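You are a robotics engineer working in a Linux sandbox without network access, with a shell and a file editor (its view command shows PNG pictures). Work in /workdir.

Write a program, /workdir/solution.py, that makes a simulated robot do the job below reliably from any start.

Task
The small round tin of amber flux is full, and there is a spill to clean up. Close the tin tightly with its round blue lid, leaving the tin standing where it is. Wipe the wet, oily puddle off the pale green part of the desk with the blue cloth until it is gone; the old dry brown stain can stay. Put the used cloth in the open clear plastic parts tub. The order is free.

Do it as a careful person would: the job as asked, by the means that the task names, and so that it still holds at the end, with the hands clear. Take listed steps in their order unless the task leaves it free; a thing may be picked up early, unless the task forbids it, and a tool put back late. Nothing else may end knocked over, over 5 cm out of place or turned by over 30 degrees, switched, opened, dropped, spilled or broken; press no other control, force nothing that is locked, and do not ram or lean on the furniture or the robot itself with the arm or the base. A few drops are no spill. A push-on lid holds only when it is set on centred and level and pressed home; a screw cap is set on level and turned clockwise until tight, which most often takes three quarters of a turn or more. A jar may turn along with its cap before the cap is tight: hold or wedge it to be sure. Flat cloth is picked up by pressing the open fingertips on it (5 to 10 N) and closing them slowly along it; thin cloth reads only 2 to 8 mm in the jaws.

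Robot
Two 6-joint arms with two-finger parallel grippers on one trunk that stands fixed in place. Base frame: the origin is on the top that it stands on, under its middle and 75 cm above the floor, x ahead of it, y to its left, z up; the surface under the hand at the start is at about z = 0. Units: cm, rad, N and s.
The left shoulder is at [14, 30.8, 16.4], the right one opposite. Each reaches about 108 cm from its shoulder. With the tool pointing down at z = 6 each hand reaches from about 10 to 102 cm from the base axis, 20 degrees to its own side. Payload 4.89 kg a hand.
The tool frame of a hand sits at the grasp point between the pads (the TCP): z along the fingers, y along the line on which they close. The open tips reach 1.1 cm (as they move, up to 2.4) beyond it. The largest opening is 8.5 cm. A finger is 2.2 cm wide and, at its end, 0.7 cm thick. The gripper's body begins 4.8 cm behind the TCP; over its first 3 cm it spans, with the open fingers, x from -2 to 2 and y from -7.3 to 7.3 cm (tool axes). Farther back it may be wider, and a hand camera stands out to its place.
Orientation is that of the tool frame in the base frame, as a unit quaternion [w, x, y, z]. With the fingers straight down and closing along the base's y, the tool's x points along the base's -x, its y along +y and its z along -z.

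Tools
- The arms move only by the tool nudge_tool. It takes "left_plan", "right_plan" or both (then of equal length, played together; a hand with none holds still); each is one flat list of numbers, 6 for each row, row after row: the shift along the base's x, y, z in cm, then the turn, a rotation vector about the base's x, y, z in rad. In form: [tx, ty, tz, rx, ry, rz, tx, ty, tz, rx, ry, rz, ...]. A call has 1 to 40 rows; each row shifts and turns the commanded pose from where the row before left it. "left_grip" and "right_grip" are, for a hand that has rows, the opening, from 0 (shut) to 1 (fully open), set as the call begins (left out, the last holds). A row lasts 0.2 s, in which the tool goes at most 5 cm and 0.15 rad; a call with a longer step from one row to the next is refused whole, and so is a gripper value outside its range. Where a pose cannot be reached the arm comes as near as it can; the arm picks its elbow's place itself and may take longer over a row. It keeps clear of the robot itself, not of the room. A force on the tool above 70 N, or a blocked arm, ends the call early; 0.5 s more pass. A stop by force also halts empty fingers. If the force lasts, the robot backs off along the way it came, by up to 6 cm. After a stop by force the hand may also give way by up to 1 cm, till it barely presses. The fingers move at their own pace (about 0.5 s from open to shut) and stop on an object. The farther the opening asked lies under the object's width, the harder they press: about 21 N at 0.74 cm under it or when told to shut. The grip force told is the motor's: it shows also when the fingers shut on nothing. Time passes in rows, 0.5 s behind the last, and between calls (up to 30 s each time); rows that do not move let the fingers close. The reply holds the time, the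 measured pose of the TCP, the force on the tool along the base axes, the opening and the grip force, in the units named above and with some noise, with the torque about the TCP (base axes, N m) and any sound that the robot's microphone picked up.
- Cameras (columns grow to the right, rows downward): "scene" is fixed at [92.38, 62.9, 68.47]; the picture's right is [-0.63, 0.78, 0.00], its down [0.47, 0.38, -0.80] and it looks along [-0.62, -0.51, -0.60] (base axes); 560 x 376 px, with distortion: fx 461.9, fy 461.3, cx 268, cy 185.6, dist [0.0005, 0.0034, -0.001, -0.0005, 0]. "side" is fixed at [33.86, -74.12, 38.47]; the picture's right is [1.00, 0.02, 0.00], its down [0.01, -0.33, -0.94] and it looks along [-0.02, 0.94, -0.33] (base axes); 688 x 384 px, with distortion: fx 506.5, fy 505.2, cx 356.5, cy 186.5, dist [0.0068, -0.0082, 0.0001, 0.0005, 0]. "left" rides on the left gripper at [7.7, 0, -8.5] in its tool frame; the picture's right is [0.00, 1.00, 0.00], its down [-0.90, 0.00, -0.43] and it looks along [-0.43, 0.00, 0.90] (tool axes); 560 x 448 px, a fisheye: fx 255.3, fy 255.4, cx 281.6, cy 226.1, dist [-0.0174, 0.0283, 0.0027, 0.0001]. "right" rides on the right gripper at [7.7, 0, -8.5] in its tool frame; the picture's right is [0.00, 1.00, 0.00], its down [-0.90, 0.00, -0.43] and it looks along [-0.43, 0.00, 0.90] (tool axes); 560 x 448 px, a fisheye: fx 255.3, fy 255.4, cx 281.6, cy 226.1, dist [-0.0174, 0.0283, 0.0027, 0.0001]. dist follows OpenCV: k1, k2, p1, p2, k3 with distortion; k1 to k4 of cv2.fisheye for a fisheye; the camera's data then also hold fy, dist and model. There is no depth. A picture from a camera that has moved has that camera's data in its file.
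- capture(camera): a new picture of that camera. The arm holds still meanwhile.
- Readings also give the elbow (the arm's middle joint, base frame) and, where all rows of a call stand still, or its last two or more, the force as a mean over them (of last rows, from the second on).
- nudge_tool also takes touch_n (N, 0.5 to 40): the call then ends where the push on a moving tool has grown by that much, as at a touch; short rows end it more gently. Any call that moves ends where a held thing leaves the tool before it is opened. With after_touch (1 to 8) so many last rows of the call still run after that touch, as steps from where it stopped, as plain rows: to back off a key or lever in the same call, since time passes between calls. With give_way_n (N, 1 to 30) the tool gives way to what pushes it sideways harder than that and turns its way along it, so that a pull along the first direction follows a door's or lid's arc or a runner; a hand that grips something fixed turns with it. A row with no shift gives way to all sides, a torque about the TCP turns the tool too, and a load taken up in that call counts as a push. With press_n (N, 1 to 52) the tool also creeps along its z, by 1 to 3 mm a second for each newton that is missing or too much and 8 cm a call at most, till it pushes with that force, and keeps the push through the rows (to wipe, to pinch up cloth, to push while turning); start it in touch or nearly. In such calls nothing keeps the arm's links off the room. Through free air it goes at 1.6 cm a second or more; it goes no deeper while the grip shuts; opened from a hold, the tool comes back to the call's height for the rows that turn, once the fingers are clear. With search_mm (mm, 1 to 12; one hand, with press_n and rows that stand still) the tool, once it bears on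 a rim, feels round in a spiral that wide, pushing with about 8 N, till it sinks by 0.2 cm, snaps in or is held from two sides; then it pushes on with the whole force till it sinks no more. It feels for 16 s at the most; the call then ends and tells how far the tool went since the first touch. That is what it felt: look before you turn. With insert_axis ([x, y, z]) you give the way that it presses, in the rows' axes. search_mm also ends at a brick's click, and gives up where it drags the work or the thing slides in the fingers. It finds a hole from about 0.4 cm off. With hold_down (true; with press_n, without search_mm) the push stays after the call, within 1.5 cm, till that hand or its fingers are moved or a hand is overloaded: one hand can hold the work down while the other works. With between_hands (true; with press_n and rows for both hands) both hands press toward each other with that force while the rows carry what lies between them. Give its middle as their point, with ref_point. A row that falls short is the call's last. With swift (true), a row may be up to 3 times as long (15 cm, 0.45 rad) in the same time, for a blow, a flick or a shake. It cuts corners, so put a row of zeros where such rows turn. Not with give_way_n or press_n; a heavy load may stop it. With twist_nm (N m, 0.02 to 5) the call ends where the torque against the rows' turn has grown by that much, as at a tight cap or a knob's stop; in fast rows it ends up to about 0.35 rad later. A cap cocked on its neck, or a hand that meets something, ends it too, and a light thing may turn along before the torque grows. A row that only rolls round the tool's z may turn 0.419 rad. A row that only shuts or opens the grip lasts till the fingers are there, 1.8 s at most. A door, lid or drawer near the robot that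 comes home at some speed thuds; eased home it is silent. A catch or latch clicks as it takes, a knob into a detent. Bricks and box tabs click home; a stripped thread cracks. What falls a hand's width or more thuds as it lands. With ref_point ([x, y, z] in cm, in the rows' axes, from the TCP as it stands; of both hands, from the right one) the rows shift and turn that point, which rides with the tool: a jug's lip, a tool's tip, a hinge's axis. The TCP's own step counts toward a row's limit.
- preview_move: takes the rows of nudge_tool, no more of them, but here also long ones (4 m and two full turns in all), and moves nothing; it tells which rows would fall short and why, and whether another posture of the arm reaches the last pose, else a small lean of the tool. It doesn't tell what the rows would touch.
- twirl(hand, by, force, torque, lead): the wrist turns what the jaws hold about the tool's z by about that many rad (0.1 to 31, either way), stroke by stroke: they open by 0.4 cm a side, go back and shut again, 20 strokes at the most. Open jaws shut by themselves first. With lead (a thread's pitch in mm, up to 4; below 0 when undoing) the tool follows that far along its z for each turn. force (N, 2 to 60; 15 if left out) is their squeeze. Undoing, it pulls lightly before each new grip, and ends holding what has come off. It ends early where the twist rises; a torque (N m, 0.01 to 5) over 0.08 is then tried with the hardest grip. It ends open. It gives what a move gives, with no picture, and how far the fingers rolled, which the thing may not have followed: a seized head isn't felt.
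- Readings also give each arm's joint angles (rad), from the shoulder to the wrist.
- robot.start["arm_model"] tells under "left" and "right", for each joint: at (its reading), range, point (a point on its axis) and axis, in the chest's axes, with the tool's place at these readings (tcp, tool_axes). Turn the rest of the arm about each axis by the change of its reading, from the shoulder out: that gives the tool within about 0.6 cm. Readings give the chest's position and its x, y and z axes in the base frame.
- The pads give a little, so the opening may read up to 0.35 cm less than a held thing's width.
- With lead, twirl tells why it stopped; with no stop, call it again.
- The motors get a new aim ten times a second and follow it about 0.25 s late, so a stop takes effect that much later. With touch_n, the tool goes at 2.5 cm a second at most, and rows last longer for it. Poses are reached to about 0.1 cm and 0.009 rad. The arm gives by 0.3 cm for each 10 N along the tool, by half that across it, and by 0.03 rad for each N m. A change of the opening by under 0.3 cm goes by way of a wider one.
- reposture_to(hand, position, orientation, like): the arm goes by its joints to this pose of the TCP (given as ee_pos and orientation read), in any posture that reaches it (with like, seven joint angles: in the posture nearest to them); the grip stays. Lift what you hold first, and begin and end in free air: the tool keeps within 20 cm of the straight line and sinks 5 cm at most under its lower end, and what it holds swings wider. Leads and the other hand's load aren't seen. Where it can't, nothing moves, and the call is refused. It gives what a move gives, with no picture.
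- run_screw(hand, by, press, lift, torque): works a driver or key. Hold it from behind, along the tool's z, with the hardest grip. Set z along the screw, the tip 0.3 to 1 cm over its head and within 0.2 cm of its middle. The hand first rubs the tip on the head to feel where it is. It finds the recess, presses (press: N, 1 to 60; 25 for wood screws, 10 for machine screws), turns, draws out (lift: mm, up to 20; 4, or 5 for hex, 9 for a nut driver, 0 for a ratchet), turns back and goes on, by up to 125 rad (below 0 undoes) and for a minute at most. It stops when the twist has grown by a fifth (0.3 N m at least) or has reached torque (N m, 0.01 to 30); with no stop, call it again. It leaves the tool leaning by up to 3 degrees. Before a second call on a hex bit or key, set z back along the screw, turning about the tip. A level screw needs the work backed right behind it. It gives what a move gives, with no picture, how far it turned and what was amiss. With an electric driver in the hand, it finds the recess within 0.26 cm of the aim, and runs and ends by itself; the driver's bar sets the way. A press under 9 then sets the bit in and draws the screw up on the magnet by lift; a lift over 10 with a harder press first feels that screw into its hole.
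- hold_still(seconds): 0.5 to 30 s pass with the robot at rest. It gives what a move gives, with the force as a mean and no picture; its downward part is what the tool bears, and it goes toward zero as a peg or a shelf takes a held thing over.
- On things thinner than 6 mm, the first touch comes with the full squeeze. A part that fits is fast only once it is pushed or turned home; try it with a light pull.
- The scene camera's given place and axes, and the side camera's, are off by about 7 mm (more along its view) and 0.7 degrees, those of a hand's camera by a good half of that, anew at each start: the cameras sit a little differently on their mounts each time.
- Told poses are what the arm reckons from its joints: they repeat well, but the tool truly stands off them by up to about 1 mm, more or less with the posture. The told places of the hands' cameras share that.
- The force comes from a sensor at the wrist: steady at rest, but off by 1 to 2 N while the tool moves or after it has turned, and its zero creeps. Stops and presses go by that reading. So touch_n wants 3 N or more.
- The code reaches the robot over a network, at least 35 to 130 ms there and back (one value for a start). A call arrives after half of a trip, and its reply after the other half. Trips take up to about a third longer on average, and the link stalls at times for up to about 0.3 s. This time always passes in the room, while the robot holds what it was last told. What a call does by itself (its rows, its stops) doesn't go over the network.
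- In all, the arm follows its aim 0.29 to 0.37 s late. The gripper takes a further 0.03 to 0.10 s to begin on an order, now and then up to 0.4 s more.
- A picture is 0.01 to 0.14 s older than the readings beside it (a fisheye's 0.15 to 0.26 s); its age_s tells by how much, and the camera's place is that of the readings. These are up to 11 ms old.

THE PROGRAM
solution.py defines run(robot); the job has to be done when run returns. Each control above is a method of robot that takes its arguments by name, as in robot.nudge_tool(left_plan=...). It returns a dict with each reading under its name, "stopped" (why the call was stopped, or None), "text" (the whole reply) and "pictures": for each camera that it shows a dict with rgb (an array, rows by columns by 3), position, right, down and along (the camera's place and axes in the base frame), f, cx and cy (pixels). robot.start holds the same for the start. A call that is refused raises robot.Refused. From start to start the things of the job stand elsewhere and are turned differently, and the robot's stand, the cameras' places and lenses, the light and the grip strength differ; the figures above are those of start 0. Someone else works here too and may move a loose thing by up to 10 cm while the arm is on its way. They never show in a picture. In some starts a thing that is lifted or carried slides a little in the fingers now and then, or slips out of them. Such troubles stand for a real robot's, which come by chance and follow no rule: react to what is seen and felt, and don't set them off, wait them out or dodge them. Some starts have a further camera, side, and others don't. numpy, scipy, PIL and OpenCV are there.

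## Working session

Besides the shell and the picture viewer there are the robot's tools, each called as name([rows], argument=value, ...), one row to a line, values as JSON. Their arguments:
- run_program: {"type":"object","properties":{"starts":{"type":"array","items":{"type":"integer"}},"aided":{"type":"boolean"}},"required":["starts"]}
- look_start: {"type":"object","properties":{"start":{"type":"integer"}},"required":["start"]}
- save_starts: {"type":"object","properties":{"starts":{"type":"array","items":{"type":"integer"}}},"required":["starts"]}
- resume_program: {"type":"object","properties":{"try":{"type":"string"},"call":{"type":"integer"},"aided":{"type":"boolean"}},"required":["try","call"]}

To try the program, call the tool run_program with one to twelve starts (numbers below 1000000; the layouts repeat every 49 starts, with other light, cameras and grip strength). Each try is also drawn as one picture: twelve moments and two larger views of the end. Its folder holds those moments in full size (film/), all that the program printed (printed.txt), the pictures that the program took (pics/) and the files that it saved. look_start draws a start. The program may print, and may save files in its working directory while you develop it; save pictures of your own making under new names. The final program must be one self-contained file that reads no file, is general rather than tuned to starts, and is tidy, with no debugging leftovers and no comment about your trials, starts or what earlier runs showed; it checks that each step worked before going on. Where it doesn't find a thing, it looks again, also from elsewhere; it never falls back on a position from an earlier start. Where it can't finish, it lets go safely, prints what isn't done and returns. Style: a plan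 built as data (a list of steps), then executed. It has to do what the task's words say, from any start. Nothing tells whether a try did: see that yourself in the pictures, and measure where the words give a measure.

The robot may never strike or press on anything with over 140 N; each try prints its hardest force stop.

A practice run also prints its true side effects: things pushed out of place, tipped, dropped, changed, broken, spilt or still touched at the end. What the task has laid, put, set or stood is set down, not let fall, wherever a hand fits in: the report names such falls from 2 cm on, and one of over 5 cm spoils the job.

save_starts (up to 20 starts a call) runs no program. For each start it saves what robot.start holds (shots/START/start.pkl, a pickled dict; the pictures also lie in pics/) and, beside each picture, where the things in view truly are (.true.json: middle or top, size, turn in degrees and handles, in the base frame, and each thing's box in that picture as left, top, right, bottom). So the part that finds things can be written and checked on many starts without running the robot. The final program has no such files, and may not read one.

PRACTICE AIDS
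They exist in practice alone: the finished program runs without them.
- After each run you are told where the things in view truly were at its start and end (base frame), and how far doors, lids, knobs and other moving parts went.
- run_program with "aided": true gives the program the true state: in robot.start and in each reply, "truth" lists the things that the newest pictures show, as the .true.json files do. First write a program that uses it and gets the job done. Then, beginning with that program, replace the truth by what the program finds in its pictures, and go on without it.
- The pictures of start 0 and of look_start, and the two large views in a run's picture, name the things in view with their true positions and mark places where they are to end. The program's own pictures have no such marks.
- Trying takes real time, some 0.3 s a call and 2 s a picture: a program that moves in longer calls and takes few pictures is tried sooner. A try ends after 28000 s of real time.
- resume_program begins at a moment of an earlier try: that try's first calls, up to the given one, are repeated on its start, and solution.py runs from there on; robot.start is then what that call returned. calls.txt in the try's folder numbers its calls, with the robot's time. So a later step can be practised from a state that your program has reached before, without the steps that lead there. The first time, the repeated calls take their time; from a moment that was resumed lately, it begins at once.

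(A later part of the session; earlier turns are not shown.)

```bash
cd /workdir && ls && cat src/a_head.py src/b_view.py src/c_disc.py src/d_find.py
```

```text
base_dev.py
cam_dev.py
lib_dev.py
pics
runs
shots
solution.py
src
start0
t_cal.py
t_cal2.py
t_cal3.py
t_find.py
v
"""Close the flux tin, wipe up the puddle and put the cloth in the parts tub.

Lengths are in cm, angles in rad, forces in N, places in the base frame.
"""
import math
from collections import namedtuple

import cv2
import numpy as np
from scipy import ndimage
from scipy.optimize import least_squares
from scipy.spatial.transform import Rotation

# The things.
Disc = namedtuple("Disc", "name radius height sign")  # sign: +1 amber, -1 blue
FLUX = Disc("tin", 2.25, 1.7, 1)
LABEL = Disc("lid", 2.15, 0.7, -1)
TUB_SIZE, TUB_CORNER, TUB_RIM, TUB_SURE = (21.6, 12.3), 2.0, 6.6, 0.0
DESK = ((2.0, -50.0), (76.0, 76.0))


# ---------------------------------------------------------------- geometry

def unit(angle):
    """The level unit vector, or vectors, at a bearing."""
    angle = np.asarray(angle, float)
    return np.stack([np.cos(angle), np.sin(angle)], -1)


def at(xy, z):
    """Points of the desk's plane, lifted to height z."""
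    xy = np.asarray(xy, float)[..., :2]
    return np.concatenate([xy, np.full(xy.shape[:-1] + (1,), float(z))], -1)


def apart(a, b):
    """The level distance between two places."""
    return float(np.linalg.norm(np.asarray(a)[:2] - np.asarray(b)[:2]))


def downward(yaw):
    """Fingers down; the hand's camera looks toward the bearing yaw."""
    return Rotation.from_euler("z", yaw) * Rotation.from_euler("y", math.pi)


class Grid:
    """A level raster: rows run along x, columns along y."""

    def __init__(self, low, high, step):
        self.low, self.step = np.asarray(low, float)[:2], step
        axes = [np.arange(a, b, step) for a, b in zip(self.low, high)]
        self.xy = np.stack(np.meshgrid(*axes, indexing="ij"), -1)

    @classmethod
    def around(cls, centre, reach, step):
        centre = np.asarray(centre, float)[:2]
        return cls(centre - reach, centre + reach + step / 2, step)

    def place(self, cell):
        return self.low + self.step * np.asarray(cell, float)

    def read(self, image, xy):
        cells = (np.asarray(xy) - self.low) / self.step
        return ndimage.map_coordinates(image, np.moveaxis(cells, -1, 0), order=1, mode="nearest")

    def blur(self, image, sigma):
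        return cv2.GaussianBlur(image, (0, 0), sigma / self.step)

    def disc(self, radius):
        n = int(radius / self.step)
        span = np.arange(-n, n + 1) * self.step
        return (np.hypot(span[:, None], span) <= radius).astype(np.uint8)


class View:
    """A picture and its camera; mount is the shift and turn that correct the camera's told pose."""

    def __init__(self, picture, mount=None):
        self.picture = picture
        self.rgb = np.asarray(picture["rgb"], np.float32)
        self.fisheye = picture.get("model") == "fisheye"
        self.origin, self.axes = self.pose(np.zeros(6) if mount is None else mount)

    def pose(self, mount):
        axes = np.column_stack([self.picture[k] for k in ("right", "down", "along")])
        origin = np.asarray(self.picture["position"], float) + axes @ mount[:3]
        return origin, axes @ Rotation.from_rotvec(mount[3:]).as_matrix()

    def rays(self, points):
        return (np.asarray(points, float) - self.origin) @ self.axes

    def pixels(self, points):
        p = self.picture
        x, y, z = np.moveaxis(self.rays(points), -1, 0)
        k = np.r_[np.asarray(p.get("dist", []), float), np.zeros(5)]
        if self.fisheye:
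            r = np.hypot(x, y) + 1e-9
            t = np.arctan2(r, z)
            scale = t * np.polyval([k[3], k[2], k[1], k[0], 1], t * t) / r
            a, b, inside = x * scale, y * scale, t < 1.05
        else:
            a, b = x / np.maximum(z, 1e-3), y / np.maximum(z, 1e-3)
            r2 = np.minimum(a * a + b * b, 4.0)
            scale, inside = np.polyval([k[4], k[1], k[0], 1], r2), r2 < 2
            a, b = (a * scale + 2 * k[2] * a * b + k[3] * (r2 + 2 * a * a),
                    b * scale + 2 * k[3] * a * b + k[2] * (r2 + 2 * b * b))
        u, v = p["f"] * a + p["cx"], p.get("fy", p["f"]) * b + p["cy"]
        rows, columns = self.rgb.shape[:2]
        inside = inside & (u >= 1) & (u <= columns - 2) & (v >= 1) & (v <= rows - 2)
        if self.fisheye:  # the gripper fills the foot of a hand's picture
            inside &= (b < 0.11) | ((np.abs(a) < 0.2) & (b < 0.5))
        return u.astype(np.float32), v.astype(np.float32), inside

    def colours(self, points):
        """The colours at a 2-D array of points, and which of them are in sight."""
        u, v, inside = self.pixels(points)
        rgb = cv2.remap(self.rgb, u, v, cv2.INTER_CUBIC, borderMode=cv2.BORDER_REPLICATE)
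        return np.clip(rgb, 0, 255), inside

    def plan(self, grid, z):
        """The picture as seen from straight above, true for things at height z."""
        return self.colours(at(grid.xy, z))


def warmth(rgb):
    """Above zero for amber, below zero for blue, much the same in light and in shade."""
    return np.log((rgb[..., 0] + 12) / (rgb[..., 2] + 12))


def blueness(rgb):
    """High for the deep blue of lid and cloth, low for the robot's sky blue."""
    return np.log((rgb[..., 2] + 12) / (rgb[..., :2].max(-1) + 12))


def lightness(rgb):
    return np.log(rgb.mean(-1) + 12)


def patches(mask):
    """The connected parts of a mask, largest first."""
    labels, count = ndimage.label(mask)
    sizes = np.bincount(labels.ravel(), minlength=count + 1)[1:]
    return [labels == i + 1 for i in np.argsort(-sizes)[:12]]


# ---------------------------------------------------------------- tin and lid

Outline = namedtuple("Outline", "view disc centre radius rays share")


def trace(view, disc, centre, reach, frame=np.eye(3), hidden=None):
    """Points where the disc's colour ends, on spokes from a guessed centre, in its own plane."""
    spokes = unit(np.linspace(0, 2 * math.pi, 96, endpoint=False))
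    radii = np.arange(disc.radius - reach - 0.2, disc.radius + reach + 0.2, 0.02)
    points = centre + at(spokes[:, None] * radii[:, None], 0) @ frame.T
    rgb, _ = view.colours(points)
    colour = disc.sign * (rgb[..., 0] - rgb[..., 2])
    fall = -ndimage.gaussian_filter1d(colour, 2.5, axis=1, order=1, mode="nearest")
    rows, k = np.arange(len(spokes)), 10 + fall[:, 10:-10].argmax(1)
    before, peak, after = fall[rows, k - 1], fall[rows, k], fall[rows, k + 1]
    shift = np.clip((after - before) / np.maximum(2 * (2 * peak - before - after), 1e-6), -1, 1)
    edge = spokes * (radii[k] + 0.02 * shift)[:, None]
    good = (peak > 0.9) & (disc.sign * warmth(rgb[rows, k - 10]) > 0.25)
    if hidden is not None:
        good &= ~hidden(points[rows, k + 8])
    return edge[good]


def fit_circle(points, radius, trust):
    """A circle through most of the points; trust weighs the radius that is expected."""
    def misses(q):
        return np.r_[np.linalg.norm(points - q[:2], axis=1) - q[2], [trust * (q[2] - radius) / 4] * 4]
    q = np.array([0, 0, radius], float)
    for scale in (0.2, 0.04):
        q = least_squares(misses, q, loss="cauchy", f_scale=scale).x
    return q[:2], q[2], np.abs(misses(q)[:-4]) < 0.08


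def outline(view, disc, guess, least=0.7, trust=0.3, hidden=None):
    """The outline of the flux or of the lid's label near a guessed place, or None."""
    centre = at(guess, disc.height)
    for reach in (0.9, 0.5, 0.25):
        edge = trace(view, disc, centre, reach, hidden=hidden)
        if len(edge) < 20:
            return None
        middle, radius, close = fit_circle(edge, disc.radius, trust)
        points = centre + at(edge[close], 0)
        centre = centre + at(middle, 0)
    share = close.sum() / 96
    if share < least or abs(radius / disc.radius - 1) > 0.13:
        return None
    return Outline(view, disc, centre[:2], radius, view.rays(points), share)


def calibrate(outlines):
    """The camera's mount error from outlines seen at several poses of the hand.

    Returns the mount, each disc's place and radius, and the largest mean miss of an outline.
    """
    first = {o.disc.name: o for o in outlines}
    slot = {name: 6 + 3 * i for i, name in enumerate(first)}

    def misses(q):
        each = []
        for o in outlines:
            origin, axes = o.view.pose(q[:6])
            rays = o.rays @ axes.T
            points = origin + rays * ((o.disc.height - origin[2]) / rays[:, 2:])
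            x, y, radius = q[slot[o.disc.name]:][:3]
            each.append(np.linalg.norm(points[:, :2] - (x, y), axis=1) - radius)
        return each

    def cost(q):
        return np.concatenate([m / (0.03 * math.sqrt(len(m))) for m in misses(q)]
                              + [q[:3] / 0.4, q[3:6] / 0.007])

    start = np.concatenate([np.zeros(6)] + [np.r_[o.centre, o.radius] for o in first.values()])
    q = least_squares(cost, start, x_scale="jac").x
    found = {name: (q[i:i + 2], q[i + 2]) for name, i in slot.items()}
    return q[:6], found, max(float(np.abs(m).mean()) for m in misses(q))


def disc_candidates(views, disc):
    """Places where a round spot of the disc's colour and size shows, likeliest first."""
    grid, found = Grid(*DESK, 0.25), []
    core = grid.disc(1.6).astype(np.float32)
    core /= core.sum()
    for view in views:
        rgb, seen = view.plan(grid, disc.height)
        hue = warmth(rgb) if disc.sign > 0 else 2 * blueness(rgb)
        inner = cv2.filter2D(hue, -1, core)
        smooth = grid.blur(hue, 0.3)
        around = np.sort([np.roll(smooth, tuple(np.rint(step / grid.step).astype(int)), (0, 1))
                          for step in 3.2 * unit(np.arange(12) * math.pi / 6)], axis=0)
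        score = inner - around[-3]
        if disc.sign > 0:  # flux is smooth, brass wool is not
            light = lightness(rgb)
            score -= 9 * cv2.filter2D(np.abs(light - grid.blur(light, 0.4)), -1, core)
        score[cv2.erode(seen.astype(np.uint8), grid.disc(1.8)) == 0] = 0
        peaks = (score == ndimage.maximum_filter(score, 15)) & (score > 0.2)
        found += [(score[tuple(cell)], grid.place(cell)) for cell in np.argwhere(peaks)]
    spots = []
    for score, xy in sorted(found, key=lambda f: -f[0]):
        if all(apart(xy, other) > 3 for other, _ in spots):
            spots.append((xy, score))
    return spots


# ---------------------------------------------------------------- cloth, puddle and tub

Cloth = namedtuple("Cloth", "centre yaw points")
Puddle = namedtuple("Puddle", "centre points")
Tub = namedtuple("Tub", "centre yaw score")


def cloth_in(view, z):
    """The largest stretch of deep blue, taken to lie at height z, or None."""
    grid = Grid(*DESK, 0.25)
    rgb, seen = view.plan(grid, z)
    mask = ((blueness(grid.blur(rgb, 0.2)) > 0.22) & seen).astype(np.uint8)
    mask = cv2.morphologyEx(mask, cv2.MORPH_CLOSE, grid.disc(0.5))
    parts = patches(cv2.morphologyEx(mask, cv2.MORPH_OPEN, grid.disc(1.0)))
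    if not parts or parts[0].sum() * grid.step ** 2 < 45:
        return None
    points = grid.xy[parts[0]]
    depth = ndimage.distance_transform_edt(parts[0])
    inner = grid.xy[depth > 0.6 * depth.max()]
    centre = inner[np.linalg.norm(inner - points.mean(0), axis=1).argmin()]
    yaw = math.radians(cv2.minAreaRect(points.astype(np.float32))[2])
    return Cloth(centre, (yaw + math.pi / 4) % (math.pi / 2) - math.pi / 4, points)


def puddles_in(view, least_area=3.0, least_tint=0.1):
    """Sharp-edged olive blots on the pale desk, largest first; brown ones do not count."""
    grid = Grid(*DESK, 0.2)
    rgb, seen = view.plan(grid, 0)
    rgb = grid.blur(rgb, 0.15)
    tint = np.log((rgb[..., 1] + 12) / (rgb[..., 2] + 12))
    red = np.log((rgb[..., 0] + 12) / (rgb[..., 1] + 12))
    light = lightness(rgb)
    levels = np.clip(128 + 200 * tint, 0, 255).astype(np.uint8)
    excess = tint - (cv2.medianBlur(levels, 71).astype(np.float32) - 128) / 200
    bright = np.percentile(light[seen], 85) if seen.any() else np.inf
    mask = ((excess > least_tint) & seen & (light > bright - 1.1)).astype(np.uint8)
    labels, count = ndimage.label(cv2.morphologyEx(mask, cv2.MORPH_OPEN, grid.disc(0.25)))
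    found = []
    for part in (labels == i + 1 for i in range(count)):
        if not least_area <= part.sum() * grid.step ** 2 <= 150:
            continue
        away = ndimage.distance_transform_edt(~ndimage.binary_fill_holes(part)) * grid.step
        ring = (away > 0.3) & (away < 0.9)
        step = np.median(tint[part]) - np.percentile(tint[ring], 75)
        on_pale_desk = (seen[ring].all() and np.median(red[ring]) < 0.15
                        and np.ptp(np.percentile(light[ring], (10, 90))) < 0.6
                        and -0.1 < np.median(light[ring]) - np.median(light[part]) < 0.5)
        olive = np.median(red[part]) - np.median(red[ring]) < 0.2 * step
        if on_pale_desk and olive and step > least_tint:
            found.append(Puddle(grid.xy[part].mean(0), grid.xy[part]))
    return sorted(found, key=lambda p: -len(p.points))


def tub_rim(yaw, grow=0.0):
    """Evenly spaced points of the tub's rim about its middle, and the outward directions there."""
    half = np.array(TUB_SIZE) / 2 - TUB_CORNER
    points, normals = [], []
    for quarter, corner in enumerate(half * [(1, 1), (-1, 1), (-1, -1), (1, -1)]):
        turn = quarter * math.pi / 2
        length = 2 * half[(quarter + 1) % 2]
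        for back in np.arange(length, 0, -0.8):
            points.append(corner - back * unit(turn + math.pi / 2))
            normals.append(unit(turn))
        for bend in np.arange(4) * math.pi / 8:
            points.append(corner)
            normals.append(unit(turn + bend))
    axes = np.array([unit(yaw), unit(yaw + math.pi / 2)])
    return (np.array(points) + (TUB_CORNER + grow) * np.array(normals)) @ axes, np.array(normals) @ axes


def tub_in(view):
    """The tub by its rim, a pale line of known shape and height, or None."""
    grid = Grid(*DESK, 0.25)
    rgb, seen = view.plan(grid, TUB_RIM)
    light = grid.blur(np.log(rgb.min(-1) + 12), 0.15)
    seen &= blueness(rgb) < 0.22
    ridges = []
    for across in unit(np.arange(12) * math.pi / 12):
        sides = np.maximum(grid.read(light, grid.xy + 0.75 * across), grid.read(light, grid.xy - 0.75 * across))
        ridges.append(np.clip((light - sides) / 0.15, 0, 1) * seen)
    ridges = np.pad(np.array(ridges, np.float32), ((0, 0), (60, 60), (60, 60)))
    best = Tub(None, 0.0, 0.0)
    for yaw in np.radians(np.arange(-90, 90, 2)):
        points, normals = tub_rim(yaw)
        kinds = np.rint(np.arctan2(normals[:, 1], normals[:, 0]) * 12 / math.pi).astype(int) % 12
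        votes = np.zeros(light.shape, np.float32)
        for kind, (i, j) in zip(kinds, np.rint(points / grid.step).astype(int) + 60):
            votes += ridges[kind, i:i + light.shape[0], j:j + light.shape[1]]
        if votes.max() / len(points) > best.score:
            cell = np.unravel_index(votes.argmax(), votes.shape)
            best = Tub(grid.place(cell), yaw, float(votes.max()) / len(points))
    return best if best.score > TUB_SURE else None
```

```bash
cd /workdir && cat lib_dev.py cam_dev.py base_dev.py && cat solution.py | tail -120 && cat t_find.py
```

```text
import pickle, json, glob, numpy as np, cv2, os
def load(s): return pickle.load(open(f'shots/{s}/start.pkl','rb'))
def truth(s):
    d={}
    for f in sorted(glob.glob(f'shots/{s}/pics/*.true.json')):
        for t in json.load(open(f))['things']:
            n=t['name']
            if 'top' in t and 'centre' not in t: n+=' goal'
            d.setdefault(n,t)
    return d
def sheet(ims,cols,name):
    h=max(i.shape[0] for i in ims); w=max(i.shape[1] for i in ims)
    rows=(len(ims)+cols-1)//cols
    o=np.zeros((rows*h,cols*w,3),np.uint8)
    for k,i in enumerate(ims):
        if i.ndim==2: i=np.dstack([i]*3)
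        o[k//cols*h:k//cols*h+i.shape[0],k%cols*w:k%cols*w+i.shape[1]]=i
    cv2.imwrite(name,o[...,::-1])
import numpy as np, cv2, json
def loadpic(f):
    p=json.load(open(f[:-4]+'.json')); p['rgb']=cv2.imread(f)[...,::-1].copy()
    for k in ('position','right','down','along','dist'): p[k]=np.array(p[k],float)
    return p
def project(p, P):
    P=np.asarray(P,float); d=P-p['position']
    x,y,z=d@p['right'],d@p['down'],d@p['along']
    k=p['dist']
    if p['model']=='fisheye':
        r=np.hypot(x,y)+1e-9; t=np.arctan2(r,z); t2=t*t
        s=t*(1+t2*(k[0]+t2*(k[1]+t2*(k[2]+t2*k[3]))))/r
        a,b=x*s,y*s
    else:
        z=np.maximum(z,1e-3);a,b=x/z,y/z; r2=a*a+b*b; s=1+r2*(k[0]+r2*(k[1]+r2*k[4]))
        a,b=a*s+2*k[2]*a*b+k[3]*(r2+2*a*a), b*s+k[2]*(r2+2*b*b)+2*k[3]*a*b
    return np.stack([p['f']*a+p['cx'],p['fy']*b+p['cy']],-1)
def top(p,x0,x1,y0,y1,z=0,res=0.1):
    X,Y=np.meshgrid(np.arange(x0,x1,res),np.arange(y0,y1,res),indexing='ij')
    uv=project(p,np.dstack([X,Y,X*0+z])).astype(np.float32)
    return cv2.remap(p['rgb'],uv[...,0],uv[...,1],cv2.INTER_LINEAR)
import math
import numpy as np, cv2
from scipy.spatial.transform import Rotation as Rot

def down(yaw=0.0, pitch=0.0):
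    return Rot.from_euler('z', yaw) * Rot.from_euler('y', math.pi + pitch)

class R:
    def __init__(s, robot):
        s.r = robot; s.now = robot.start
        s.truth = {}
        s.note(robot.start)
    def note(s, rep):
        s.now = rep
        for t in rep.get('truth', []) or []:
            n = t['name'] + ('' if 'centre' in t else ' goal')
            s.truth[n] = t
        return rep
    def pos(s, h): return np.array(s.now[h + '_ee_pos'], float)
    def rot(s, h):
        w, x, y, z = s.now[h + '_orientation']; return Rot.from_quat([x, y, z, w])
    def nudge(s, h, rows, grip=None, **k):
        a = {h + '_plan': [float(v) for r in rows for v in r]}
        if grip is not None: a[h + '_grip'] = float(grip)
        rep = s.note(s.r.nudge_tool(**a, **k))
        log('nudge', h, len(rows), grip, k, '->', rep['clock'], rep[h+'_ee_pos'], 'F', rep[h+'_wrist_force'], 'T', rep[h+'_torque'], 'w', rep[h+'_width'], rep[h+'_grasp_force'], rep['stopped'], list(rep.get('pictures') or {}))
        ex=[l for l in rep['text'].split('\n') if not l.startswith(('left_','right_','chest','clock'))]
        if ex: log('    ', ex)
        return rep
    def go(s, h, p, rot=None, step=4.0, grip=None, **k):
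        d = np.array(p, float) - s.pos(h)
        w = np.zeros(3) if rot is None else (rot * s.rot(h).inv()).as_rotvec()
        n = max(1, math.ceil(np.linalg.norm(d) / step), math.ceil(np.linalg.norm(w) / 0.14))
        rows = [np.r_[d, w] / n] * n
        for i in range(0, n, 40):
            rep = s.nudge(h, rows[i:i+40], grip, **k)
            if rep['stopped']: break
        return rep
    def cap(s, c):
        rep = s.r.capture(camera=c)
        if 'left_ee_pos' in rep: s.note(rep)
        return rep['pictures'][c]
_f=open('log.txt','w')
def log(*a): print(*a,file=_f,flush=True)
import math
import numpy as np, cv2
from scipy.spatial.transform import Rotation as Rot

def down(yaw=0.0, pitch=0.0):
    return Rot.from_euler('z', yaw) * Rot.from_euler('y', math.pi + pitch)

class R:
    def __init__(s, robot):
        s.r = robot; s.now = robot.start
        s.truth = {}
        s.note(robot.start)
    def note(s, rep):
        s.now = rep
        for t in rep.get('truth', []) or []:
            n = t['name'] + ('' if 'centre' in t else ' goal')
            s.truth[n] = t
        return rep
    def pos(s, h): return np.array(s.now[h + '_ee_pos'], float)
    def rot(s, h):
        w, x, y, z = s.now[h + '_orientation']; return Rot.from_quat([x, y, z, w])
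    def nudge(s, h, rows, grip=None, **k):
        a = {h + '_plan': [float(v) for r in rows for v in r]}
        if grip is not None: a[h + '_grip'] = float(grip)
        rep = s.note(s.r.nudge_tool(**a, **k))
        log('nudge', h, len(rows), grip, k, '->', rep['clock'], rep[h+'_ee_pos'], 'F', rep[h+'_wrist_force'], 'T', rep[h+'_torque'], 'w', rep[h+'_width'], rep[h+'_grasp_force'], rep['stopped'], list(rep.get('pictures') or {}))
        ex=[l for l in rep['text'].split('\n') if not l.startswith(('left_','right_','chest','clock'))]
        if ex: log('    ', ex)
        return rep
    def go(s, h, p, rot=None, step=4.0, grip=None, **k):
        d = np.array(p, float) - s.pos(h)
        w = np.zeros(3) if rot is None else (rot * s.rot(h).inv()).as_rotvec()
        n = max(1, math.ceil(np.linalg.norm(d) / step), math.ceil(np.linalg.norm(w) / 0.14))
        rows = [np.r_[d, w] / n] * n
        for i in range(0, n, 40):
            rep = s.nudge(h, rows[i:i+40], grip, **k)
            if rep['stopped']: break
        return rep
    def cap(s, c):
        rep = s.r.capture(camera=c)
        if 'left_ee_pos' in rep: s.note(rep)
        return rep['pictures'][c]
_f=open('log.txt','w')
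def log(*a): print(*a,file=_f,flush=True)

def run(robot):
    r = R(robot)
    h='left'
    def S():
        r.cap(h); return np.array(r.truth['flux tin']['centre']), np.array(r.truth['flux tin lid']['centre'])
    def T(tag,rep=None):
        t,l=S(); print(tag, 'tin',t,'lid-tin',(l-t).round(2),'tilt',r.truth['flux tin lid']['tilt'],'tcp',r.pos(h), [l for l in rep['text'].split('\n') if not l.startswith(('left_','right_','chest','left joints'))] if rep else '')
    T('start')
    rep=r.nudge(h, [[0]*6]*8, press_n=15, search_mm=4); T('search',rep)
    r.nudge(h, [[0]*6]*3, grip=0.75); T('open')
    r.nudge(h, [[0,0,1,0,0,0]]*2)
    r.nudge(h, [[0]*6]*3, grip=0.3)
    r.nudge(h, [[0,0,-.2,0,0,0]]*15, touch_n=3); T('touch')
    rep=r.nudge(h, [[0]*6]*10, press_n=15); T('15',rep)
    rep=r.nudge(h, [[0]*6]*10, press_n=35); T('35',rep)
    r.nudge(h, [[0,0,1,0,0,0]]*3); T('end')
from lib_dev import *
from cam_dev import loadpic
import time
for f in ('a_head','b_view','c_disc','d_find'): exec(open(f'src/{f}.py').read())
np.set_printoptions(precision=1,suppress=True,linewidth=200)
def show(c,t): return ' '.join(('*' if apart(x,t)<2.5 else f'{x}')+f'{s:.2f}' for x,s in c[:3])
def rep(s,V,tag):
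    t=truth(s); sh=(np.array(t['microfibre cloth']['centre'])-[45.7,45.2,.3])[:2]
    cl=cloth_in(V,.3); pu=puddles_in(V); t0=time.time(); tb=tub_in(V); t0=time.time()-t0
    print(s,tag,'T',show(disc_candidates([V],FLUX),t['flux tin']['centre']),'| L',show(disc_candidates([V],LABEL),sh+[45,15]),'| C',cl and (cl.centre-sh-[45.7,45.2],len(cl.points)//16),'| P',[(p.centre-sh,len(p.points)//25) for p in pu],'| B',tb.centre-sh-[41.9,-13.8],round(np.degrees(tb.yaw)),round(tb.score,2))
if __name__=='__main__':
  for s in range(0,30,2): rep(s,View(load(s)['pictures']['right']),'r')
  for s in (3,5,7,22,26,29):
    for f in sorted(glob.glob(f'runs/005_start{s}/pics/*right.png'))[1:4]: rep(s,View(loadpic(f)),'v')
```

View /workdir/start0/pics/000_scene.png

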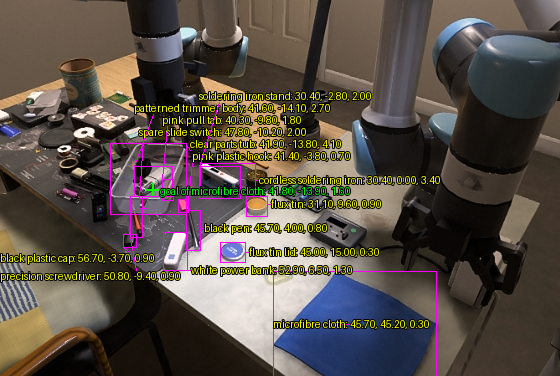

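```bash
cd /workdir && cat t_cal3.py; cat runs/005_start3/log.txt | cut -c1-220; cat runs/004_start4/log.txt | cut -c1-240
```

```text
from lib_dev import *
from cam_dev import loadpic
np.set_printoptions(precision=3,suppress=True,linewidth=200)
for f in ('a_head','b_view','c_disc'): exec(open(f'src/{f}.py').read().replace('q[:3] / 0.4','q[:3] / (.5,.5,.9)'))
for s in (3,5,7,22,26,29):
    t=truth(s); tin=np.array(t['flux tin']['centre'][:2]); lid=(np.array(t['microfibre cloth']['centre'])-[45.7,45.2,.3]+[45,15,0])[:2]
    fs=sorted(glob.glob(f'runs/005_start{s}/pics/*right.png'))[1:]
    P=[loadpic(f) for f in fs[:10]]
    O=[outline(View(p),d,g) for p in P for d,g in ((FLUX,tin),(LABEL,lid)) if View(p).pixels(at(g,1))[2]]
    O=[o for o in O if o and o.share>.85]
    m,f,e=calibrate(O)
    print(s,len(O),m,{k:((v[0]-(tin if k=='tin' else lid)).round(3).tolist(),round(float(v[1]),3)) for k,v in f.items()},round(e,3))
    O=[outline(View(P[i],m),FLUX,tin) for i in (3,4,5)]+[outline(View(P[i],m),LABEL,lid) for i in (1,6,7,8,9)]
    print('  ',np.array([o.radius if o else 0 for o in O]),np.r_[O[2].centre-tin,O[-1].centre-lid])cat: runs/005_start3/log.txt: No such file or directory
cat: runs/004_start4/log.txt: No such file or directory
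```

```bash
cd /workdir && ls runs; ls runs/005_start3 runs/004_start4; cat runs/005_start3/calls.txt | cut -c1-200 | head -60; echo; cat runs/004_start4/printed.txt | cut -c1-240 | head -60
```

```text
003_start18
004_start4
005_start22
005_start26
005_start29
005_start3
005_start5
005_start7
006_start16
006_start18
006_start24
006_start28
007_start18
008_start24
runs/004_start4:
calls.txt
film
film.png
pics
printed.txt
solution.py

runs/005_start3:
calls.txt
film
film.png
pics
printed.txt
solution.py
1 4.0 s nudge_tool
2 5.4 s nudge_tool
3 5.5 s capture
4 7.6 s nudge_tool
5 7.7 s capture
6 9.4 s nudge_tool
7 9.5 s capture
8 9.6 s capture
9 12.1 s nudge_tool
10 12.2 s capture
11 15.5 s nudge_tool
12 15.6 s capture
13 17.8 s nudge_tool
14 17.9 s capture
15 19.0 s nudge_tool
16 21.1 s nudge_tool
17 21.2 s capture
18 24.6 s nudge_tool
19 24.6 s capture
20 26.8 s nudge_tool
21 26.9 s capture
22 28.5 s nudge_tool
23 30.4 s nudge_tool
24 31.6 s nudge_tool
25 33.1 s nudge_tool
26 33.2 s capture
27 34.9 s nudge_tool
28 35.0 s capture
29 36.4 s nudge_tool
30 36.4 s capture
31 37.4 s nudge_tool
32 39.2 s nudge_tool
33 41.5 s nudge_tool
34 41.6 s capture
35 42.7 s nudge_tool
36 42.8 s capture
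37 43.8 s nudge_tool
38 45.1 s nudge_tool
39 47.5 s nudge_tool
40 47.6 s capture
41 48.7 s nudge_tool
42 48.8 s capture
43 49.7 s nudge_tool
44 51.7 s nudge_tool
45 54.0 s nudge_tool
46 54.1 s capture
47 55.3 s nudge_tool
48 55.4 s capture
49 56.3 s nudge_tool
50 58.1 s nudge_tool
51 60.5 s nudge_tool
52 60.6 s capture
53 61.7 s nudge_tool
54 61.8 s capture
55 62.8 s nudge_tool
56 64.8 s nudge_tool
57 67.2 s nudge_tool
58 67.2 s capture
59 69.2 s nudge_tool
60 70.9 s nudge_tool

nudge right 14 None {} -> 3.7 [45.05, -49.99, 35.05] F [0.2, -0.5, 0.5] T [0.1, 0.03, 0.02] w 8.53 0.1 None []
     ["right joints allow a turn about the tool's z of: [3.491, -2.443]"]
nudge left 7 0.8 {} -> 5.9 [50.66, 45.21, 4.03] F [-0.1, 0.1, -0.4] T [-0.01, -0.02, 0.02] w 6.84 0.1 None []
     ["left joints allow a turn about the tool's z of: [2.618, -3.316]"]
nudge left 11 None {'touch_n': 3} -> 8.1 [50.64, 45.27, 2.1] F [-0.4, 0.2, 1.2] T [-0.04, -0.03, -0.01] w 6.84 0.3 stopped in row 8 (left hand): the force on the tool changed by as much as was asked; the commanded pose now lies on the row's
     ["left joints allow a turn about the tool's z of: [2.618, -3.316]", "stopped in row 8 (left hand): the force on the tool changed by as much as was asked; the commanded pose now lies on the row's line, as far along as the tool got"]
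nudge left 5 None {'press_n': 7} -> 9.8 [50.63, 45.22, 1.99] F [-0.8, 0.3, 5.9] T [-0.09, 0.08, -0.01] w 6.88 1.0 None []
     ["left joints allow a turn about the tool's z of: [2.618, -3.316]"]
nudge left 3 0.6 {'press_n': 7} -> 11.8 [50.79, 45.25, 2.42] F [-0.7, 1.3, 7.4] T [0.07, -0.04, -0.01] w 4.96 2.2 None []
     ["left joints allow a turn about the tool's z of: [2.618, -3.316]"]
nudge left 3 0.4 {'press_n': 7} -> 13.6 [50.78, 45.23, 2.63] F [0.1, -0.7, 8.9] T [-0.01, -0.04, 0.0] w 3.35 1.7 None []
     ["left joints allow a turn about the tool's z of: [2.618, -3.316]"]
nudge left 3 0.2 {'press_n': 7} -> 15.4 [50.81, 45.26, 2.75] F [-0.2, 0.0, 6.6] T [-0.06, -0.07, -0.01] w 1.64 1.8 None []
     ["left joints allow a turn about the tool's z of: [2.618, -3.316]"]
nudge left 3 0.0 {'press_n': 7} -> 21.6 [50.81, 45.28, 2.76] F [-0.1, -0.6, 6.7] T [0.04, -0.09, 0.01] w 0.72 18.8 None []
     ["left joints allow a turn about the tool's z of: [2.618, -3.316]"]
{'name': 'microfibre cloth', 'centre': [50.9, 45.2, 0.7], 'corners': [[42.9, 54.5, 0.3], [42.9, 35.7, 0.4], [59.9, 35.7, 0.5], [58.9, 54.9, 0.3]], 'top_z': 3.2, 'own_corners': [[59.9, 35.7, 0.5], [58.9, 54.9, 0.3], [42.9, 54.5, 0.3], [42.9,
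nudge left 9 None {} -> 24.6 [50.64, 45.21, 20.42] F [0.3, -0.1, -1.1] T [0.04, 0.06, 0.01] w 0.68 18.8 None []
     ["left joints allow a turn about the tool's z of: [2.618, -3.316]"]
{'name': 'microfibre cloth', 'centre': [50.8, 44.8, 14.4], 'corners': [[42.3, 46.7, 12.3], [45.1, 39.4, 14.5], [60.1, 43.5, 15.6], [59.7, 45.9, 16.0]], 'top_z': 19.9, 'own_corners': [[59.3, 42.7, 9.5], [54.3, 45.9, 7.1], [43.8, 47.7, 8.6], 
nudge left 5 None {} -> 26.7 [48.85, 25.4, 19.96] F [-0.2, 0.5, -0.4] T [-0.06, 0.0, 0.0] w 0.68 19.1 None []
     ["left joints allow a turn about the tool's z of: [2.967, -2.967]"]
{'name': 'microfibre cloth', 'centre': [49.1, 25.1, 13.9], 'corners': [[40.9, 27.1, 11.6], [43.2, 19.7, 13.9], [58.2, 22.9, 15.3], [58.1, 25.3, 15.8]], 'top_z': 19.4, 'own_corners': [[57.5, 21.9, 9.3], [53.0, 27.0, 6.8], [42.5, 28.3, 8.1], 
nudge left 8 None {} -> 29.5 [48.79, 25.4, 5.02] F [-0.2, -0.7, 0.2] T [0.13, -0.02, 0.01] w 0.68 18.1 None []
     ["left joints allow a turn about the tool's z of: [2.967, -2.967]"]
{'name': 'microfibre cloth', 'centre': [49.7, 25.1, 1.6], 'corners': [[41.8, 28.5, 0.5], [42.1, 20.9, 0.7], [57.2, 18.9, 0.3], [58.3, 26.9, 1.4]], 'top_z': 4.5, 'own_corners': [[57.2, 18.9, 0.3], [51.8, 26.5, 0.2], [41.8, 28.5, 0.5], [44.4,
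nudge left 13 None {'touch_n': 3} -> 31.5 [48.8, 25.37, 4.09] F [-0.3, -0.8, 1.5] T [0.08, -0.02, 0.03] w 0.72 18.6 stopped in row 5 (left hand): the force on the tool changed by as much as was asked; the commanded pose now lies on the row'
     ["left joints allow a turn about the tool's z of: [3.142, -2.967]", "stopped in row 5 (left hand): the force on the tool changed by as much as was asked; the commanded pose now lies on the row's line, as far along as the tool got"]
{'name': 'microfibre cloth', 'centre': [49.8, 25.2, 1.4], 'corners': [[41.8, 28.6, 0.5], [42.1, 21.0, 0.8], [57.0, 18.9, 0.3], [58.4, 27.0, 1.4]], 'top_z': 3.8, 'own_corners': [[57.0, 18.9, 0.3], [51.8, 26.5, 0.2], [41.8, 28.6, 0.5], [44.4,
nudge left 39 None {'press_n': 6} -> 40.5 [51.28, 25.31, 3.7] F [-1.2, -3.1, 5.5] T [0.08, 0.03, 0.03] w 0.68 18.7 None []
     ["left joints allow a turn about the tool's z of: [2.967, -2.967]"]
{'name': 'microfibre cloth', 'centre': [51.9, 25.2, 1.0], 'corners': [[40.0, 27.9, 0.4], [44.1, 20.8, 0.5], [58.9, 17.9, 0.3], [59.5, 33.7, 0.3]], 'top_z': 3.6, 'own_corners': [[58.9, 17.9, 0.3], [59.5, 33.7, 0.3], [40.0, 27.9, 0.4], [46.5,
nudge left 10 None {} -> 43.6 [51.27, 25.43, 23.52] F [0.0, 0.1, -0.9] T [0.0, 0.0, 0.01] w 0.68 17.9 None []
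     ["left joints allow a turn about the tool's z of: [2.967, -2.967]"]
{'name': 'microfibre cloth', 'centre': [51.3, 25.1, 17.4], 'corners': [[42.8, 28.6, 17.3], [45.7, 19.9, 15.8], [60.4, 22.8, 18.5], [53.5, 30.0, 13.9]], 'top_z': 23.0, 'own_corners': [[59.1, 22.3, 12.5], [53.5, 26.2, 10.8], [45.2, 29.3, 12.0
nudge left 10 None {} -> 46.8 [46.88, -13.79, 24.94] F [-0.5, -0.5, -1.6] T [0.06, -0.07, 0.03] w 0.68 18.3 None []
     ["left joints allow a turn about the tool's z of: [3.665, -2.269]"]
{'name': 'microfibre cloth', 'centre': [47.0, -14.1, 18.9], 'corners': [[38.3, -11.0, 18.6], [40.7, -19.1, 18.0], [56.1, -16.5, 20.2], [49.1, -8.9, 15.5]], 'top_z': 24.4, 'own_corners': [[55.3, -16.6, 14.1], [49.4, -12.6, 12.3], [40.8, -10.
nudge left 16 None {} -> 51.1 [46.88, -13.82, 9.02] F [-0.2, 0.6, -0.2] T [-0.08, -0.03, 0.04] w 0.68 18.1 None []
     ["left joints allow a turn about the tool's z of: [3.665, -2.269]"]
{'name': 'microfibre cloth', 'centre': [47.1, -14.0, 5.6], 'corners': [[37.5, -13.8, 6.5], [53.1, -21.1, 7.3], [55.5, -10.8, 4.4], [37.8, -12.2, 7.6]], 'top_z': 8.6, 'own_corners': [[53.1, -21.1, 7.3], [50.3, -12.5, 4.9], [42.8, -10.1, 4.8]
nudge left 4 0.5 {} -> 53.3 [46.88, -13.82, 9.0] F [-0.1, 0.2, -0.3] T [-0.04, -0.02, 0.01] w 4.28 0.1 None []
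     ["left joints allow a turn about the tool's z of: [3.665, -2.269]"]
{'name': 'microfibre cloth', 'centre': [47.2, -14.2, 5.7], 'corners': [[37.4, -14.1, 6.3], [53.1, -21.1, 6.9], [55.6, -10.7, 4.3], [37.5, -12.6, 7.5]], 'top_z': 9.3, 'own_corners': [[53.1, -21.1, 6.9], [50.3, -12.8, 4.7], [42.6, -10.2, 5.0]
nudge left 8 None {} -> 56.0 [46.85, -13.79, 24.95] F [0.0, -0.4, -0.8] T [0.06, -0.01, 0.01] w 4.28 0.0 None []
     ["left joints allow a turn about the tool's z of: [3.665, -2.269]"]
{'name': 'microfibre cloth', 'centre': [47.2, -14.2, 5.7], 'corners': [[37.4, -14.1, 6.3], [53.1, -21.1, 6.9], [55.6, -10.6, 4.3], [37.5, -12.6, 7.5]], 'top_z': 9.2, 'own_corners': [[53.1, -21.1, 6.9], [50.3, -12.8, 4.6], [42.6, -10.2, 5.0]
```

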